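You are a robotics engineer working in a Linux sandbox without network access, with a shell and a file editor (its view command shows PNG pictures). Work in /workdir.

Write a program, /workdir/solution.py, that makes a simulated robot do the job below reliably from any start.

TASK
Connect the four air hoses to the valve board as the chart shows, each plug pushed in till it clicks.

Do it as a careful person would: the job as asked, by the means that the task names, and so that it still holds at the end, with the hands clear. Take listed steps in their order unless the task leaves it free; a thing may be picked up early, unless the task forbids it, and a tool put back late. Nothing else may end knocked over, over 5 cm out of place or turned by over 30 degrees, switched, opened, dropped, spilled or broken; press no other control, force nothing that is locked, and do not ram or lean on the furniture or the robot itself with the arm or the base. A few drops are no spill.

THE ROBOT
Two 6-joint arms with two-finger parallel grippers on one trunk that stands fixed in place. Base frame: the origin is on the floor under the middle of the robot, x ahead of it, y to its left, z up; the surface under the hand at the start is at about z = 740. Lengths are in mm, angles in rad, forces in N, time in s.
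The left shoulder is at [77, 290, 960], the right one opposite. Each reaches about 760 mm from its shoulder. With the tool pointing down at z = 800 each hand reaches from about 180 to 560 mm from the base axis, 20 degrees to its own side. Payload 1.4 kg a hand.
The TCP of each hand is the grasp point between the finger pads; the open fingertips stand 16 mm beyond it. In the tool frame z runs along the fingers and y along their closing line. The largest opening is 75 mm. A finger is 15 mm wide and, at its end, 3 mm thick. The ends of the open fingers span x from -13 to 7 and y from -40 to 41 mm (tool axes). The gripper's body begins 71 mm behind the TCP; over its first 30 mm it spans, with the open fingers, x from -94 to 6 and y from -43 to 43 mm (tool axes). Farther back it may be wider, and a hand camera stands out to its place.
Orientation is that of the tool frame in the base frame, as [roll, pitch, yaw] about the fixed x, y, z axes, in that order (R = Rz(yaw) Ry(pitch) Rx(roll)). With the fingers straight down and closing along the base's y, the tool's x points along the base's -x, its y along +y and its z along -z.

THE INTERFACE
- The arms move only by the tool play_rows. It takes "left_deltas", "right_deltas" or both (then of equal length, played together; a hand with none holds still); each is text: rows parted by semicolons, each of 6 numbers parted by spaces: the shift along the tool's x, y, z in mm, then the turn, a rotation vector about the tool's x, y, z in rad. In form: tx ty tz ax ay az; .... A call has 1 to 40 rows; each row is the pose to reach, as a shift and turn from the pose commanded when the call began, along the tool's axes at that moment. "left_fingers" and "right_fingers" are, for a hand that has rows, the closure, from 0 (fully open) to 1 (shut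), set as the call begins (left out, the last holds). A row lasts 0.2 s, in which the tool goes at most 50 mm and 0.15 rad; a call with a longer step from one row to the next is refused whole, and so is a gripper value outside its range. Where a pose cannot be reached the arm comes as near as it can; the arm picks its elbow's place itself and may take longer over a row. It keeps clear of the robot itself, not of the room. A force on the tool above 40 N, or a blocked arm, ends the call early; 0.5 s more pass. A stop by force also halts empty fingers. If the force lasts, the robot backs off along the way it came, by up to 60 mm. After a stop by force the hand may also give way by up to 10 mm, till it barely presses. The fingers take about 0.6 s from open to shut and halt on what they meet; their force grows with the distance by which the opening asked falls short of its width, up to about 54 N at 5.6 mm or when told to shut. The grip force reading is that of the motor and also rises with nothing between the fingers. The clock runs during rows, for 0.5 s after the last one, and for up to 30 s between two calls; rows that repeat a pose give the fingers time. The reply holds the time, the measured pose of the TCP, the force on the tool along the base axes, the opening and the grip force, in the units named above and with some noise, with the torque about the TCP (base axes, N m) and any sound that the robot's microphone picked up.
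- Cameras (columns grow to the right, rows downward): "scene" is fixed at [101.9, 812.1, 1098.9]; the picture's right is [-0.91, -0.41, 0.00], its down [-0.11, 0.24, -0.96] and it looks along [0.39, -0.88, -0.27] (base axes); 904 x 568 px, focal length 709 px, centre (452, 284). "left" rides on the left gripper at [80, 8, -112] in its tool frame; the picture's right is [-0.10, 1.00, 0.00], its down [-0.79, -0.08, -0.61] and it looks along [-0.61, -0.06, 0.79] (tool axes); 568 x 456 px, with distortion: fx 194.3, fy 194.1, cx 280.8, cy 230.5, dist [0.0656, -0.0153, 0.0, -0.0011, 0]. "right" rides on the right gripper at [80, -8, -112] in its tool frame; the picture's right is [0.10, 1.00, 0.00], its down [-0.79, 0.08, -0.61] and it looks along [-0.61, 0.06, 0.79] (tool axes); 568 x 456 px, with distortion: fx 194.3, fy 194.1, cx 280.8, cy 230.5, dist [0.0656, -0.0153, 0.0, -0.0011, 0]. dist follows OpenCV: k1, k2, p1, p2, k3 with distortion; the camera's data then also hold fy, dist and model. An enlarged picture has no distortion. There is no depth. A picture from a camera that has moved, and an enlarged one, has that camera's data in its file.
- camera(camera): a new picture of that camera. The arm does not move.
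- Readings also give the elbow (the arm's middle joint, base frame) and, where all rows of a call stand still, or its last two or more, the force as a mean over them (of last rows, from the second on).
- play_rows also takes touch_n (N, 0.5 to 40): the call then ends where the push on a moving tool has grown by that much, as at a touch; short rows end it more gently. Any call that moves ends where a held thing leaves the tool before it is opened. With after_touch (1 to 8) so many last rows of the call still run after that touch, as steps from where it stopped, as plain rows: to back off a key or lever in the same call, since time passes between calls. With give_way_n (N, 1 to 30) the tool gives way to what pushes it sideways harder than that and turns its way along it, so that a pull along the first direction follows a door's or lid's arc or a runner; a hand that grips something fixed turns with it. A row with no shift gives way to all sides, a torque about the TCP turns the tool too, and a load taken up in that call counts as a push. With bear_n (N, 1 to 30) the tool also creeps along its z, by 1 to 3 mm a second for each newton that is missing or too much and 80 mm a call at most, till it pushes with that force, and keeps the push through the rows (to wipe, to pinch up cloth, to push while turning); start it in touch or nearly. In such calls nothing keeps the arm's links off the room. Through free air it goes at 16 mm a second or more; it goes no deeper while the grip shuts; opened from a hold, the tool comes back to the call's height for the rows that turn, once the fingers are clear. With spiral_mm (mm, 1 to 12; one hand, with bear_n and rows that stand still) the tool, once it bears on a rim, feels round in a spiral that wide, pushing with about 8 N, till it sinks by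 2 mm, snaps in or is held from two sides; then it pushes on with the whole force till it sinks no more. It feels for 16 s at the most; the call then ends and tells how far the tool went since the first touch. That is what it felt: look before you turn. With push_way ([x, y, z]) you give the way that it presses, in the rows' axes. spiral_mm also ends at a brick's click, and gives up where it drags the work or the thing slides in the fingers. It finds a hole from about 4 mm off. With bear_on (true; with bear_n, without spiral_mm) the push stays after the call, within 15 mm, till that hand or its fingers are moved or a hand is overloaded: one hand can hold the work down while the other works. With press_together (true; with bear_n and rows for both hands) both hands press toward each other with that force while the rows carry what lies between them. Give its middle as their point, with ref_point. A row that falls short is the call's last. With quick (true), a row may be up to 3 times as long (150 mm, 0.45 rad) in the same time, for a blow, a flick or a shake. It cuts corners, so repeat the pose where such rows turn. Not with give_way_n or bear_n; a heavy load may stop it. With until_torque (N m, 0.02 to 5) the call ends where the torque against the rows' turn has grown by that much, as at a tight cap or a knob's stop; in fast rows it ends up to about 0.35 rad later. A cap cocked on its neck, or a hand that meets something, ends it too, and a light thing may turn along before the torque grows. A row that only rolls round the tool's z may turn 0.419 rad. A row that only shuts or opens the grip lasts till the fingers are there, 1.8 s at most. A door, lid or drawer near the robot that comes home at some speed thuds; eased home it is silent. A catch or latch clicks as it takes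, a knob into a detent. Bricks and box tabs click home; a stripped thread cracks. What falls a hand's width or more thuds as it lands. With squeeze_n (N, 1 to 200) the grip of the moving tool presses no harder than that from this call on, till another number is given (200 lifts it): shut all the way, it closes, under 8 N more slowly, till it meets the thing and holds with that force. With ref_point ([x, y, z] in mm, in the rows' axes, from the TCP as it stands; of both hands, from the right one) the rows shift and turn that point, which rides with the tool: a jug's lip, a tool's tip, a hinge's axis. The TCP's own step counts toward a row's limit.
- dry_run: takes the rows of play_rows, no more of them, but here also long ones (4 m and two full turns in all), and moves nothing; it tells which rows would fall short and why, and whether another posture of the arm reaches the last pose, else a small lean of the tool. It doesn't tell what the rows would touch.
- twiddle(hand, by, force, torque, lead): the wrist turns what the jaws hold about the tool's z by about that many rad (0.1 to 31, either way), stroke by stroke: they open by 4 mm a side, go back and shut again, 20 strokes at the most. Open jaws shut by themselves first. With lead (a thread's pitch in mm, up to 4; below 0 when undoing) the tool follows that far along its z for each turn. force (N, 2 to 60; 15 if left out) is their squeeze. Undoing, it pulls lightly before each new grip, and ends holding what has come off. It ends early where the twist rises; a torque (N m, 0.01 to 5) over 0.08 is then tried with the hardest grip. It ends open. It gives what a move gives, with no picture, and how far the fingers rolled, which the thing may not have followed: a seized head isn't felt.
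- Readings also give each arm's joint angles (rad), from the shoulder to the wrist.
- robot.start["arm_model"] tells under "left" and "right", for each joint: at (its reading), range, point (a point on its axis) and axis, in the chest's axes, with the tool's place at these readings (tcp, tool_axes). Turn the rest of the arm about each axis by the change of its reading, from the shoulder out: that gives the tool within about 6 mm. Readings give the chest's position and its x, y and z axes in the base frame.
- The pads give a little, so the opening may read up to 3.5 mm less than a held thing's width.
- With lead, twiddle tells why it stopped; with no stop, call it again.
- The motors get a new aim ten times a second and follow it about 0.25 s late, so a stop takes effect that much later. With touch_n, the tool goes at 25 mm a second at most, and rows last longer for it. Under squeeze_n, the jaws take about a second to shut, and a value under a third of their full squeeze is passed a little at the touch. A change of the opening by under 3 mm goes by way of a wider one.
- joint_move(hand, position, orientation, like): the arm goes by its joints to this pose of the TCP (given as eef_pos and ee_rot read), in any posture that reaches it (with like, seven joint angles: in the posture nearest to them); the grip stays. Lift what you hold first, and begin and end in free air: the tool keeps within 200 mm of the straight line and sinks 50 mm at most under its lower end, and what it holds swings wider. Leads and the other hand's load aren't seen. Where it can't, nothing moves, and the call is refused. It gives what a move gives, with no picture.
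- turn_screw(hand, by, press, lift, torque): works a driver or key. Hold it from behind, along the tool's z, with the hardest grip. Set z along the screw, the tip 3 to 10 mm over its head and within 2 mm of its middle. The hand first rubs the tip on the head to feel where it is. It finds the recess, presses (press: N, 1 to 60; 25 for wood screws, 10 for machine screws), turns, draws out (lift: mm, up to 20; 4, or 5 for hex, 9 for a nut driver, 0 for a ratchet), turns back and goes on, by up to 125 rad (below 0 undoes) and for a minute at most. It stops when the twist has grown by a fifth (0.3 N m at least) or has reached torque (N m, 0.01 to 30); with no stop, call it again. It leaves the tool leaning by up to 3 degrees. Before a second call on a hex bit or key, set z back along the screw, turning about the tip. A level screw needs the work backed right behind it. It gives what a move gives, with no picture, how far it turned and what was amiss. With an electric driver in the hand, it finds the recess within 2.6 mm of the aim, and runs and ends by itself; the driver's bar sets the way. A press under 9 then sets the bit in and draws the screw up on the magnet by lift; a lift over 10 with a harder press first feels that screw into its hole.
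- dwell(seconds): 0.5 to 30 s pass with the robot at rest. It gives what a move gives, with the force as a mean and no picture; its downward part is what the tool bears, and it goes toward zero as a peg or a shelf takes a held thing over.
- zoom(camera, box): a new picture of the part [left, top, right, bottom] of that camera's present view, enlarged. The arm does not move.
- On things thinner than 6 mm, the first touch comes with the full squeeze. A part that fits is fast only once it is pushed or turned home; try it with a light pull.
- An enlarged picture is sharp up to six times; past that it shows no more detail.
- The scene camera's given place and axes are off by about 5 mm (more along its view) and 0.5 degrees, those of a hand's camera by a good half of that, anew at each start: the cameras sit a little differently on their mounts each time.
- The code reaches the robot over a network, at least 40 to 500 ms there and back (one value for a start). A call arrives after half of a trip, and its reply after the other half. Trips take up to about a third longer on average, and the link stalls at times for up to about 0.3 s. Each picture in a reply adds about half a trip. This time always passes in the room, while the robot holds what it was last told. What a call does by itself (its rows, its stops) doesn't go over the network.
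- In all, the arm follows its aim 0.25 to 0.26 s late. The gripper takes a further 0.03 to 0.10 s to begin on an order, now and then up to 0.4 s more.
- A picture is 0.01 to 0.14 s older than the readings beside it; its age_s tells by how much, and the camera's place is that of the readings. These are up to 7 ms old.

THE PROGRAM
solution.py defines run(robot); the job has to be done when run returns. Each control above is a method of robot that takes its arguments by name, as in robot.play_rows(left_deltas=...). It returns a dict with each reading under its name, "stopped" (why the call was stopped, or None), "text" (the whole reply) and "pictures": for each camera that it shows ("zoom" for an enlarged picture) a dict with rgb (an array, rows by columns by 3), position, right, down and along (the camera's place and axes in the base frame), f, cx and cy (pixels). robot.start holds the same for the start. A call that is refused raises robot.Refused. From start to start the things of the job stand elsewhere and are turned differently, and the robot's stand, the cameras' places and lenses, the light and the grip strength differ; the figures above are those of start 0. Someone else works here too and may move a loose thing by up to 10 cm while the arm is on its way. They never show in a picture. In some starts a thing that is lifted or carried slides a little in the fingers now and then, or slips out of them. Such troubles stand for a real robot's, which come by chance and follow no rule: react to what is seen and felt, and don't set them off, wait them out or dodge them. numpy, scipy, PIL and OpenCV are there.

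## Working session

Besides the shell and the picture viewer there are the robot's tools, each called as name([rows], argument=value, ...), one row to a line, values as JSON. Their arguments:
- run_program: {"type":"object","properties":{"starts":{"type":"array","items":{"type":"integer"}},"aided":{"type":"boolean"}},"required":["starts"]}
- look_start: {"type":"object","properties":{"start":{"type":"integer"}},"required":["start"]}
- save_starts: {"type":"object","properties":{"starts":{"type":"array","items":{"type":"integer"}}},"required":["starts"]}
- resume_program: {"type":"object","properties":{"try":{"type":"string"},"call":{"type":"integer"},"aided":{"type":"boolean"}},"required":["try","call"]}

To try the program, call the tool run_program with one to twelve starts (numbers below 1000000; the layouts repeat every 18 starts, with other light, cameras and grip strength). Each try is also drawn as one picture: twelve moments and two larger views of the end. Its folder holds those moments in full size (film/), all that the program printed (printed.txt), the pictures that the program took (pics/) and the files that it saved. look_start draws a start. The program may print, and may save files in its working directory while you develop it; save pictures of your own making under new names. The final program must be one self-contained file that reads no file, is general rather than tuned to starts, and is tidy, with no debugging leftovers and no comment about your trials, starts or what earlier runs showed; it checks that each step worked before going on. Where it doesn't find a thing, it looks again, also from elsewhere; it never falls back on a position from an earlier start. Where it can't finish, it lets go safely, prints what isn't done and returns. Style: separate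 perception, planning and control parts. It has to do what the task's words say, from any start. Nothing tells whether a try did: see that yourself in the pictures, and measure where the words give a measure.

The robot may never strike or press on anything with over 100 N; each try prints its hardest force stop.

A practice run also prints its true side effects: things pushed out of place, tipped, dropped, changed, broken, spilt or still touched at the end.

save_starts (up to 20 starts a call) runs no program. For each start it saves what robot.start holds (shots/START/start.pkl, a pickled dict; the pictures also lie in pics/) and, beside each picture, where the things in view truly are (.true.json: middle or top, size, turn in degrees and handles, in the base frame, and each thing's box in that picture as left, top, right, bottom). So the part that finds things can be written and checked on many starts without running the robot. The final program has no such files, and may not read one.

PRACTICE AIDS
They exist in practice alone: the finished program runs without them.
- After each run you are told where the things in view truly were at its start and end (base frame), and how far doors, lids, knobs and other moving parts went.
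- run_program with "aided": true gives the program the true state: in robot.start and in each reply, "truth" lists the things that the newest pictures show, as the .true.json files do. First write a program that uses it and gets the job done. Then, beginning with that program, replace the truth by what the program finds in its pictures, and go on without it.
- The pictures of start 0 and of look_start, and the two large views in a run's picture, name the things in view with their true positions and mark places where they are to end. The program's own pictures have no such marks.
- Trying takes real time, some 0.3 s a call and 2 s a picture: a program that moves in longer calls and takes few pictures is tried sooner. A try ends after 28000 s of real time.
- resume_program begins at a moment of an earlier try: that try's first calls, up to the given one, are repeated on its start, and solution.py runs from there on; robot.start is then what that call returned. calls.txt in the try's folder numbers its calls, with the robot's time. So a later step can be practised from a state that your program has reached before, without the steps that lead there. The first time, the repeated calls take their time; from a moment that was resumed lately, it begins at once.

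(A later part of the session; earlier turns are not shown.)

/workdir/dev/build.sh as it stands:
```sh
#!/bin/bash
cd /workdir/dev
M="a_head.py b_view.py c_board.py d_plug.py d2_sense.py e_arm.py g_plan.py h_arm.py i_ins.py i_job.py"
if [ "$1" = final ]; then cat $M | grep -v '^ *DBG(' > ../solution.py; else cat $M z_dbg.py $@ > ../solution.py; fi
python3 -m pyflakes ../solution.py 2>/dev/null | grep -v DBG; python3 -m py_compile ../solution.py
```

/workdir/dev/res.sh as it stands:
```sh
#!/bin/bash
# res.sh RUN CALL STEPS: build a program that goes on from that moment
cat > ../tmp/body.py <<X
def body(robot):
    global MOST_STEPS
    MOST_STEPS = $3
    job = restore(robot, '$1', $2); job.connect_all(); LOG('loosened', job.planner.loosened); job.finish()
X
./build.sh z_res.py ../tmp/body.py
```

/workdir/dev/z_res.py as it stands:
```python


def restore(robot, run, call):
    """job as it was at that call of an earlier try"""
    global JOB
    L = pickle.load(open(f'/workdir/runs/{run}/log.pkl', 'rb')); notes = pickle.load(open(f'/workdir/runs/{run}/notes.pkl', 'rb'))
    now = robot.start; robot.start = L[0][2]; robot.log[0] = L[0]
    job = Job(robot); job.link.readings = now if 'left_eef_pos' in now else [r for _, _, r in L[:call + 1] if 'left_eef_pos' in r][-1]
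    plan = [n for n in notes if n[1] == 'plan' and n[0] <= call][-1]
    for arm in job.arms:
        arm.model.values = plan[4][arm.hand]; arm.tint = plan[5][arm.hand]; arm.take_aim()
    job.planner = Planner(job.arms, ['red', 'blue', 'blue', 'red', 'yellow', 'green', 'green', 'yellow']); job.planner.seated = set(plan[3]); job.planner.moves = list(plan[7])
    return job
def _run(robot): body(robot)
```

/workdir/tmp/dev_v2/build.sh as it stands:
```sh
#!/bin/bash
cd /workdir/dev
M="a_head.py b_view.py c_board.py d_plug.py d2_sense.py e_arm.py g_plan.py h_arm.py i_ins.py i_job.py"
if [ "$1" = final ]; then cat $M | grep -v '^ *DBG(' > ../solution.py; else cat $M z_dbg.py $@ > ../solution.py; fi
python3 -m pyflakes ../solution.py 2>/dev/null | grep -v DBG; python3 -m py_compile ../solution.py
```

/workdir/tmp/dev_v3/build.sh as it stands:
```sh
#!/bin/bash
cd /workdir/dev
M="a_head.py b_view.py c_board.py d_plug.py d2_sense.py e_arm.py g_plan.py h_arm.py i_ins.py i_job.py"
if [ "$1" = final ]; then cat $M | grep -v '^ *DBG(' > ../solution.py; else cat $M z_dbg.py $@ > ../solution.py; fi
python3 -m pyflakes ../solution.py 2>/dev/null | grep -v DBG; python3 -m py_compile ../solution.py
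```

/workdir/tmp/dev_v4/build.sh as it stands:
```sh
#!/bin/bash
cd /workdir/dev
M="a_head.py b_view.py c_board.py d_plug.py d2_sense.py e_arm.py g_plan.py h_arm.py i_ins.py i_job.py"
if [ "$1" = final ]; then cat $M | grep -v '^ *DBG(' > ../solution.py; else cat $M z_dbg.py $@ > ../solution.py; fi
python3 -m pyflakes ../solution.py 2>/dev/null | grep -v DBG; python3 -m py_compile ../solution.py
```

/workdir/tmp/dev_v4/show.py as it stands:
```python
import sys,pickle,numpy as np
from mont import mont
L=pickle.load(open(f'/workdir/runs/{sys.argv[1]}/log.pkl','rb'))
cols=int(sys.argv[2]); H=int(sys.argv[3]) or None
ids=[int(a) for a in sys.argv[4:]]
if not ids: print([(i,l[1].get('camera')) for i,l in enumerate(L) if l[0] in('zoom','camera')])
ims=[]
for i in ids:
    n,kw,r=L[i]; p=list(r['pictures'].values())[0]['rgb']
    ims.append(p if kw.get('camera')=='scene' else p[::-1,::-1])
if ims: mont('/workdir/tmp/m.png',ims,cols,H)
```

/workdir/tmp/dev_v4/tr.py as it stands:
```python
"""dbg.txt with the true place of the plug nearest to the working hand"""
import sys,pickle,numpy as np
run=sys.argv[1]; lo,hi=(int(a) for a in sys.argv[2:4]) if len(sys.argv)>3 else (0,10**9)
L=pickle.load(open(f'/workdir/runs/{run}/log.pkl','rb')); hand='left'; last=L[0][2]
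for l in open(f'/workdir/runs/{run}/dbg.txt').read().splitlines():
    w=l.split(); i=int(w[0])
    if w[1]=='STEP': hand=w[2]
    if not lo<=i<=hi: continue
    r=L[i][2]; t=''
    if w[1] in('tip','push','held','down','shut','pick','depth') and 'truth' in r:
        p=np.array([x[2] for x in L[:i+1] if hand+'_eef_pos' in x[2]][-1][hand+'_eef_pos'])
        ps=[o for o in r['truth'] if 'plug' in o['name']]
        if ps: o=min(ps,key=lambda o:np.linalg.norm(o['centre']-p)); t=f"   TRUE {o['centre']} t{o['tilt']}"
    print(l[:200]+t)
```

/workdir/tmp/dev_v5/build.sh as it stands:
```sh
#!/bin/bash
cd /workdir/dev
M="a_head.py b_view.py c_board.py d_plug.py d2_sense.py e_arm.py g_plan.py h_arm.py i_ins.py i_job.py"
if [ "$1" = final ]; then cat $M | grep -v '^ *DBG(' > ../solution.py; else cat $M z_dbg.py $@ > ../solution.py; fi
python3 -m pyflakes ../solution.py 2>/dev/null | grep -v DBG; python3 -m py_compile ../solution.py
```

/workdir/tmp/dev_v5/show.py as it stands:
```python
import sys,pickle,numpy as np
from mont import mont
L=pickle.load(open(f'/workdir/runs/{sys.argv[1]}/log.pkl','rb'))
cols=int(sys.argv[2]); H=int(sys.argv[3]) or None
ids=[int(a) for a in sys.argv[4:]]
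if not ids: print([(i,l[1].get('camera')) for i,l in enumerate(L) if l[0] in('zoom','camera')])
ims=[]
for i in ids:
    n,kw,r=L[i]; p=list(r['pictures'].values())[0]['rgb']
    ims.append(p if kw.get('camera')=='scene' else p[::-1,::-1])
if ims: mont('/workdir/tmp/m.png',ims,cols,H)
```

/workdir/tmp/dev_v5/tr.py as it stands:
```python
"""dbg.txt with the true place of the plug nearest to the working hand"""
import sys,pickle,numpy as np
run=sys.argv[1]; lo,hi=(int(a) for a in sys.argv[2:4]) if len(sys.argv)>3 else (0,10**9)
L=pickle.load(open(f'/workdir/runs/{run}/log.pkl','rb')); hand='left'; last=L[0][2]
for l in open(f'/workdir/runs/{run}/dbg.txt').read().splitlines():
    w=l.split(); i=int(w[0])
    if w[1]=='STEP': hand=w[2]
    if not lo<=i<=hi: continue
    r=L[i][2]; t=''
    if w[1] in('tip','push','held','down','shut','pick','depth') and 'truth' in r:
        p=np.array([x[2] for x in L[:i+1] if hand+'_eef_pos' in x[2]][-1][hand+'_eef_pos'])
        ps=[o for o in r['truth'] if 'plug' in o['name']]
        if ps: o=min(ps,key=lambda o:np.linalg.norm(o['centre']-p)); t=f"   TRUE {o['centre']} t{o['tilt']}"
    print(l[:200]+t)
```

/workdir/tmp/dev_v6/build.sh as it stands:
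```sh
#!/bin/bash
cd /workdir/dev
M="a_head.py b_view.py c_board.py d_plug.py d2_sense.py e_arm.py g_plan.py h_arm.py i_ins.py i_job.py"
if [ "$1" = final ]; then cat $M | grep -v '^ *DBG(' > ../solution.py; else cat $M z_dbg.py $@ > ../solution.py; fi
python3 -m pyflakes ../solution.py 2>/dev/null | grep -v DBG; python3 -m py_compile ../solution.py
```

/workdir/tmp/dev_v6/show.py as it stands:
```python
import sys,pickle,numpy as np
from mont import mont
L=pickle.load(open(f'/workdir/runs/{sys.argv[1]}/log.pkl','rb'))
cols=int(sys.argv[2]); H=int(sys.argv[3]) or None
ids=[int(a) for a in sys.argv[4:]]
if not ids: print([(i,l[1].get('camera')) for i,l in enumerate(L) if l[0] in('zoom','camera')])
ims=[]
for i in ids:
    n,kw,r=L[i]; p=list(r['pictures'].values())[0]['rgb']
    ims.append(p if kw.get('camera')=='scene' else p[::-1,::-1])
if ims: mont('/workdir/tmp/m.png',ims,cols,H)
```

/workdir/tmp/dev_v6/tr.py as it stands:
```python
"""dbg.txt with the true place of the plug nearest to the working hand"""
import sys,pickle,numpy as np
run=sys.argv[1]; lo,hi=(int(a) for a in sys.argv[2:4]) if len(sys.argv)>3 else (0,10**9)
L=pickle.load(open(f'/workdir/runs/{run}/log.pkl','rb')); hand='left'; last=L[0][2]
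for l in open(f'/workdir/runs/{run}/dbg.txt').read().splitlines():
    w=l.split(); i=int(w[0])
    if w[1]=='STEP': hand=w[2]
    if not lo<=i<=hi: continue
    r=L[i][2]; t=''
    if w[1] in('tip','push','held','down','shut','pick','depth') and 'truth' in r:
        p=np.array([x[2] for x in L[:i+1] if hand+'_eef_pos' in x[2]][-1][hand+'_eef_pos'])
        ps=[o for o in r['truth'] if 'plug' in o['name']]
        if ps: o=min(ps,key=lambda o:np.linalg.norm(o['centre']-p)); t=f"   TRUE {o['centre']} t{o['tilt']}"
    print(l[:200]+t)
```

```bash
cd /workdir/dev && ./res.sh 029_start123 728 4; python3 st.py ../runs/029_start123 | cut -c1-200
```

```text
== ../runs/029_start123
  50 l blue   S  -89.   78. >-111,194  c -8.1 [15 0 0 g15 c0.0] gap1.6 
  73 l yellow S -131.  150. >-134,185  c -0.5 [15 9 0 g15 c0.4] gap1.6 
  96 l blue   P -114.  229. >-110,285  c -8.1 [15 -10 0 g22 c1.9] gap15.2 
 119 r green  P  -76.  -77. >L1        c  3.4 [38 0 24 g36 c2.0] gap15.5 H.75 r snap P12.4
 154 l red    P -174.  158. >-180,255  c  8.1 [15 0 180 g26 c0.0] gap15.5 
 177 l blue   P -112.  268. >-120,310  c  9.6 [15 0 0 g26 c0.0] gap15.8 
 199 l blue   S -110.  182. >-147,193  c 12.1 [15 0 0 g15 c0.0] gap2.2 
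 222 l blue   P -140.  322. >-140,275  c-10.8 [15 0 0 g26 c0.0] gap15.8 
 245 l blue   P -137.  320. >-137,275  c -9.6 [15 10 0 g26 c0.4] gap15.2 
 268 l blue   P -117.  320. >-117,275  c -9.2 [15 0 0 g26 c0.0] gap15.8 
 291 l green  S -108.  -61. >-163,-59  c 15.5 [15 -9 0 g10 c13.8] 
 295 l green  S -108.  -61. >-163,-59  c 15.5 [15 -9 0 g10 c14.0] 
 299 l green  S -108.  -61. >-163,-59  c 15.5 [15 -9 0 g10 c13.5] gap1.9 
 322 l blue   P -114.  304. >C2        c 16.9 [38 0 0 g26 c0.0] gap15.5 H.63 r snap P9.5
 358 r green  P -109.  110. >2B        c  0.0 [38 8 0 g26 c0.3] gap15.2 H.78 r snap P12.3
 393 l yellow P -150.  183. >-140,255  c  9.2 [15 10 0 g26 c0.4] gap15.2 
 416 l yellow P -145.  -88. >2A        c 18.6 [38 0 0 g26 c0.0] gap15.5 H.68 r snap P12.5
 452 r yellow P -143.  242. >L2        c 14.0 [38 0 0 g26 c0.0] gap15.5 H.74 r snap P12.6
 495 l red    P -199.  -99. >1B        c 14.2 [38 8 0 g26 c0.3] gap15.2 H.70 r snap P12.2
 531 l red    P -181.  271. >C1        c 14.5 [38 0 -8 g29 c0.2] gap15.5 H.70 r snap P9.9
 567 r blue   S  -44.   -4. >-114,50   c 27.5  !!the blue hose doesn't lie where it did.
 586 l blue   P  -97. -135. >1A        c 58.1  !!the blue hose doesn't lie where it did.
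 605 l blue   P  -96. -134. >1A        c 60.4 [33 16 8 g29 c54.1] gap15.5  !!the blue plug is held back on its way.
 628 l blue   P -106.  -92. >1A        c 37.5 [38 -8 -8 g29 c35.0] gap13.9  !!the blue plug is held back on its way.
 652 r blue   S  -60.   -2. >-117,86   c 32.7 [15 -9 0 g15 c13.1] gap0.0  !!the fingers have no proper hold on the blue hose.
 673 l blue   S  -60.    5. >-117,93   c 20.1 [0 9 -15 g20 c2.6] gap0.9  !!the fingers have no proper hold on the blue hose.
 694 l blue   P -110.  -84. >1A        c 51.1 [38 8 8 g29 c30.5] gap14.3 H.69 r snap P12.2
```

resume_program(try="029_start123", call=728, aided=true)

```text
start 123: the program ran to its end; ended at 1608 s after 34 calls; force stops 0; side effects: none; picture: runs/031_start123/film.png
truly, at the start (base frame, mm): blue air hose middle [397.0, -55.0, 745.0]; blue hose plug middle [379.0, 122.0, 747.0], turned 126.0 degrees; blue hose plug middle [409.0, -233.0, 747.0], turned 144.0 degrees; red air hose middle [303.0, -13.0, 743.0]; red hose plug middle [302.0, 167.0, 747.0], turned 92.0 degrees; red hose plug middle [305.0, -194.0, 747.0], turned 74.0 degrees; yellow air hose middle [355.0, 48.0, 743.0]; yellow hose plug middle [346.0, 229.0, 747.0], turned 83.0 degrees; yellow hose plug middle [365.0, -132.0, 747.0], turned 82.0 degrees; green air hose middle [402.0, 46.0, 744.0]; green hose plug middle [390.0, 224.0, 747.0], turned 148.0 degrees; green hose plug middle [406.0, -133.0, 747.0], turned 90.0 degrees; blue handle middle [311.0, -345.0, 757.0], turned 84.0 degrees; yellow handle middle [347.0, -345.0, 757.0], turned 84.0 degrees; black handle middle [383.0, -345.0, 757.0], turned 84.0 degrees; red handle middle [419.0, -345.0, 757.0], turned 84.0 degrees
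truly, at the end (base frame, mm): blue air hose middle [420.0, 66.0, 778.0]; blue hose plug middle [466.0, 143.0, 786.0], turned -89.0 degrees; blue hose plug middle [466.0, 75.0, 786.0], turned -91.0 degrees; red air hose middle [379.0, 108.0, 762.0]; red hose plug middle [467.0, 196.0, 786.0], turned -44.0 degrees; red hose plug middle [466.0, 25.0, 786.0], turned 98.0 degrees; yellow air hose middle [394.0, -86.0, 772.0]; yellow hose plug middle [466.0, -196.0, 786.0], turned -11.0 degrees; yellow hose plug middle [466.0, -25.0, 786.0], turned -80.0 degrees; green air hose middle [401.0, -56.0, 778.0]; green hose plug middle [466.0, -75.0, 786.0], turned -88.0 degrees; green hose plug middle [466.0, -144.0, 786.0], turned -132.0 degrees; blue handle middle [311.0, -345.0, 757.0], turned 84.0 degrees; yellow handle middle [347.0, -345.0, 757.0], turned 84.0 degrees; black handle middle [383.0, -345.0, 757.0], turned 84.0 degrees; handle board middle [383.0, -345.0, 745.0], turned -90.0 degrees
truly, parts that move: air supply valve turns from 0 (shut) to 90 (open) degrees: 90 at the start, 90 to 90 on the way, 90 at the end
The green plug had come loose in 2B and has been pushed again.
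All four hoses are connected.
```

```bash
cd /workdir/dev && python3 tr.py 031_start123 | cut -c1-200; python3 show.py 031_start123 2 450 6 8 12 34
```

```text
8 PLUGS  cpu 5 real 8
8 STEP left green [-21. -75.  45.] Plug port 2B place None grip [38.  0.  0.] gap 26 cost -17.7
12   pick [-20.4 -73.1  45. ] [-11.9  -1.3] h -1 q 0.72   TRUE [464.0, -75.0, 786.0] t91
16   down [-1.4  1.  -2.3] [ 0.2  0.2 -0. ] F [-1.2, 1.2, -0.5] gap 26.0 0.1   TRUE [464.0, -75.0, 786.0] t91
17   shut [-1.5 -0.3 -2.1] [-0.1  0.3 -0.2] F [0.3, -1.0, 0.5] gap 15.2 53.6   TRUE [464.0, -75.0, 786.0] t91
18     tip shove 24.0 [12.9  0.5  0.4] F [-5.8, 5.7, -1.9]   TRUE [466.0, -75.0, 786.0] t91
19     tip shove 28.0 [13.3  0.8  0.4] F [-7.1, 4.6, -2.2]   TRUE [466.0, -75.0, 786.0] t91
20     tip shove 32.0 [13.5  0.5  0.5] F [-5.0, 3.8, -1.4]   TRUE [466.0, -75.0, 786.0] t91
21     tip shove 32.0 [13.6  0.5  0.6] F [-4.9, 2.6, 0.5]   TRUE [466.0, -75.0, 786.0] t91
21 >> The green plug had come loose in 2B and has been pushed again.
31 PLUGS  cpu 9 real 48
31 loosened {}
33 >> All four hoses are connected.
```

View /workdir/tmp/m.png

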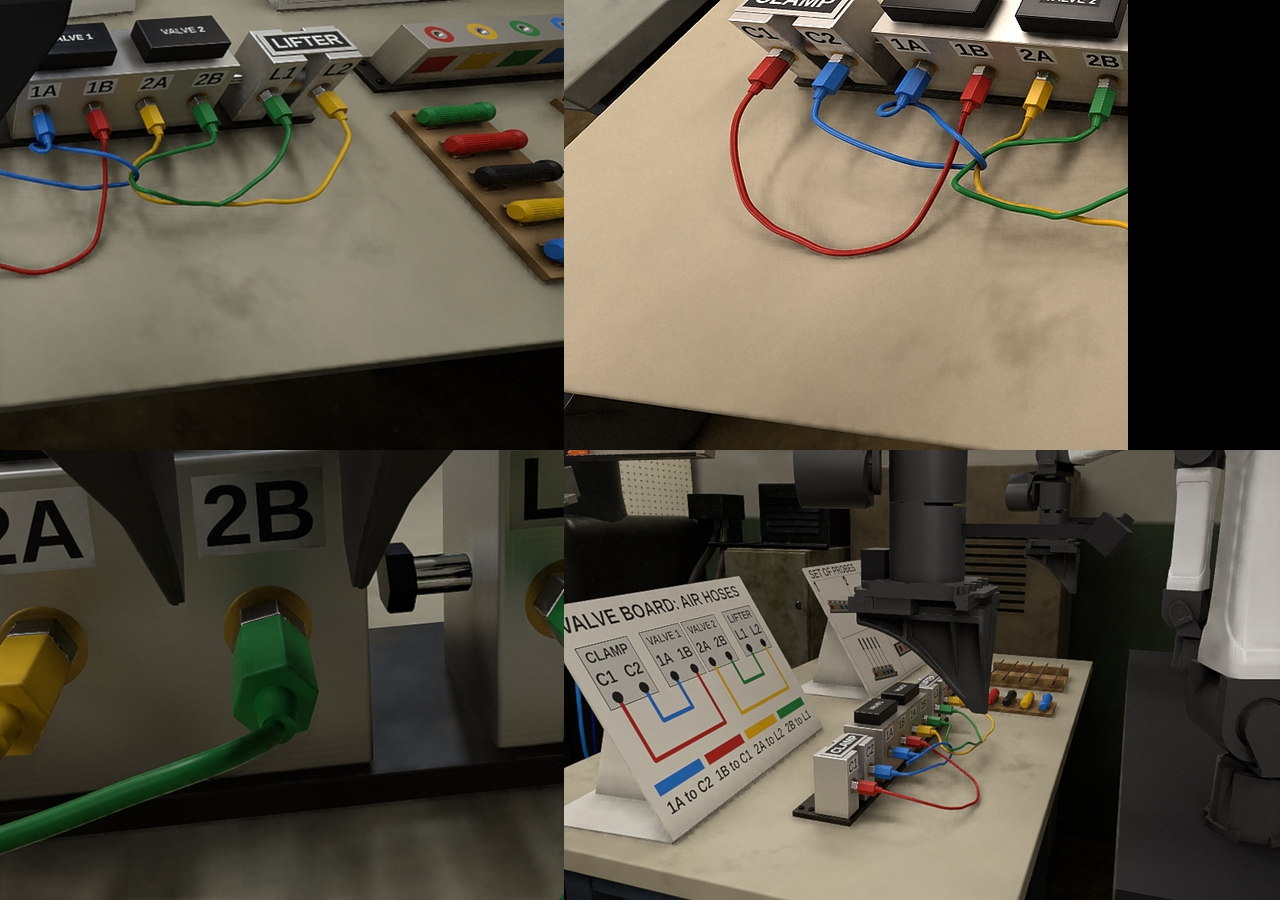

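```bash
cd /workdir/dev && rm -rf ../tmp/dev_v7 && cp -r . ../tmp/dev_v7 && ./build.sh final && cd .. && wc -l solution.py && awk 'length>120' solution.py | wc -l; grep -n -i -E "DBG|truth|pickle|open\(|trial|earlier|LOG" solution.py; python3 -m pyflakes solution.py; md5sum solution.py; sed -n '/^    def press_home/,/^def run/p' solution.py; tail -9 solution.py
```

```text
2060 solution.py
0
192:    return np.log(rgb.astype(np.float32).mean(-1) + 20)
342:        trial = view.seen_from(guess.changed(step))
343:        errors = ((trial.pixels(points) - pixels) / noise).ravel()
346:        rays = trial.rays(edges[1])
347:        height = trial.camera.p[2] + rays[:, 2] * (edges[0][:, 0] - trial.camera.p[0]) / rays[:, 0]
537:              (np.clip(colours.strength[colour] / light, -0.1, 0.8), 0.5 * np.log(light))]
555:        order = np.argsort(0.016 * np.log1p(10 * (steps / spread) ** 2).sum(1) - support)[:keep]
832:    dark = (light < 0.5 * cv2.morphologyEx(light, cv2.MORPH_CLOSE, np.ones((31, 31), np.uint8))) & ~masks.any(0)
91b30424ae11ccb0b9716554764a9d49  solution.py
    def press_home(self, step):
        """Take a loosened plug where it is, in its port, and push it in again."""
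        arm, grip, expected = step.arm, step.grip, step.part
        colour, name = expected.colour, PORT_NAMES[step.port]
        self.planner.presses.append(step.port)
        gap = self.planner.looking_gap(step, 26, grip.gap + 6)
        require(arm.travel(step.tool(HOVER), gap=gap) and arm.move(step.tool(26), step=20.0),
                f"the way to {name} is barred")
        step.part = search_plug(arm.sight(expected.pose.p, 4.0), colour, expected.pose, (5, 6, 5, 0.55, 0.1, 0.06))
        require(step.part.quality > SURE_QUALITY, f"the {colour} plug in {name} isn't to be seen clearly")
        require(arm.steady(step.tool(18), FINGER_TIP, 2.5, grip.gap) and arm.move(step.tool(0), step=4.0)
                and arm.steady(step.tool(0), FINGER_TIP, 3.5), f"the fingers don't get to the {colour} plug in {name}")
        arm.set_gap(0)
        require(arm.holds(Plug), f"the fingers have no proper hold on the {colour} plug in {name}")
        held = arm.tool.inverse() @ step.part.pose.levelled()
        Insertion(arm, step.port, colour, held, step.part.pose.p - expected.pose.p).push_home()
        print(f"The {colour} plug had come loose in {name} and has been pushed again.")

    def lay_down(self, step, held):
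        arm, colour = step.arm, step.part.colour
        tool = upright_tool(step.place, held)
        self.planner.moves.append(colour)
        moved = arm.move(tool.moved([0, 0, 35]), step=20.0)
        require(arm.holds(step.grip.kind), f"the {colour} hose slipped out")
        require(moved, f"the {colour} hose's way is barred")
        arm.move(tool.moved([0, 0, 1]), step=5.0)
        print(f"The {colour} hose has been moved to make the job easier.")

    def put_back(self, step):
        """Bring whatever the fingers still hold back to where they took it."""
        arm, tool = step.arm, step.arm.tool
        if arm.holds_something and tool(FINGER_TIP)[2] > 12:
            clear = tool.moved([min(-60 - tool.p[0], 0), 0, 0])
            arm.move(clear, clear.moved([0, 0, max(75 - clear.p[2], 0)]), step.tool(45), step.tool(3), step=18.0)

    def take_step(self, step, table):
        """Carry a step out as far as it goes; False if it was given up before anything was touched."""
        other, pressing = self.arms[1 - self.arms.index(step.arm)], step.port in self.planner.seated
        try:
            require(self.park(other), f"the {other.hand} arm doesn't get out of the way")
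            if pressing:
                self.press_home(step)
            elif self.approach(step, table):
                (self.plug_in if step.place is None else self.lay_down)(step, self.pick(step))
            else:
                self.park(step.arm)
                return False
        except Setback as setback:
            print(f"Setback: {setback}.")
            self.planner.failures.append(step)
            if isinstance(setback, Snag):
                self.planner.snagged.add(step.part.colour)
            if not pressing:
                self.put_back(step)
        self.let_go(step.arm)
        self.park(step.arm)
        return True

    def connect_all(self):
        table, idle = self.survey(), 0
        for _ in range(MOST_STEPS):
            step = self.planner.next_step(table)
            idle = idle + 1 if step is None else 0
            if len(self.planner.latched) == len(PORT_Y) or idle == 3:
                return
            if step is None or self.take_step(step, table):
                table = self.survey(idle)

    def finish(self):
        for arm in self.arms:
            with contextlib.suppress(Setback):
                if arm.holds_something:
                    self.let_go(arm)
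                self.park(arm)
        latched = self.planner.latched if self.planner else ()
        left = [name for port, name in enumerate(PORT_NAMES) if port not in latched]
        print("Not done: no plug is latched in " + ", ".join(left) if left else "All four hoses are connected.")


def run(robot):

def run(robot):
    job = Job(robot)
    try:
        job.prepare()
        job.connect_all()
    except Exception as trouble:
        print(f"Stopping: {trouble}.")
    job.finish()
python3.13: No module named pyflakes
```

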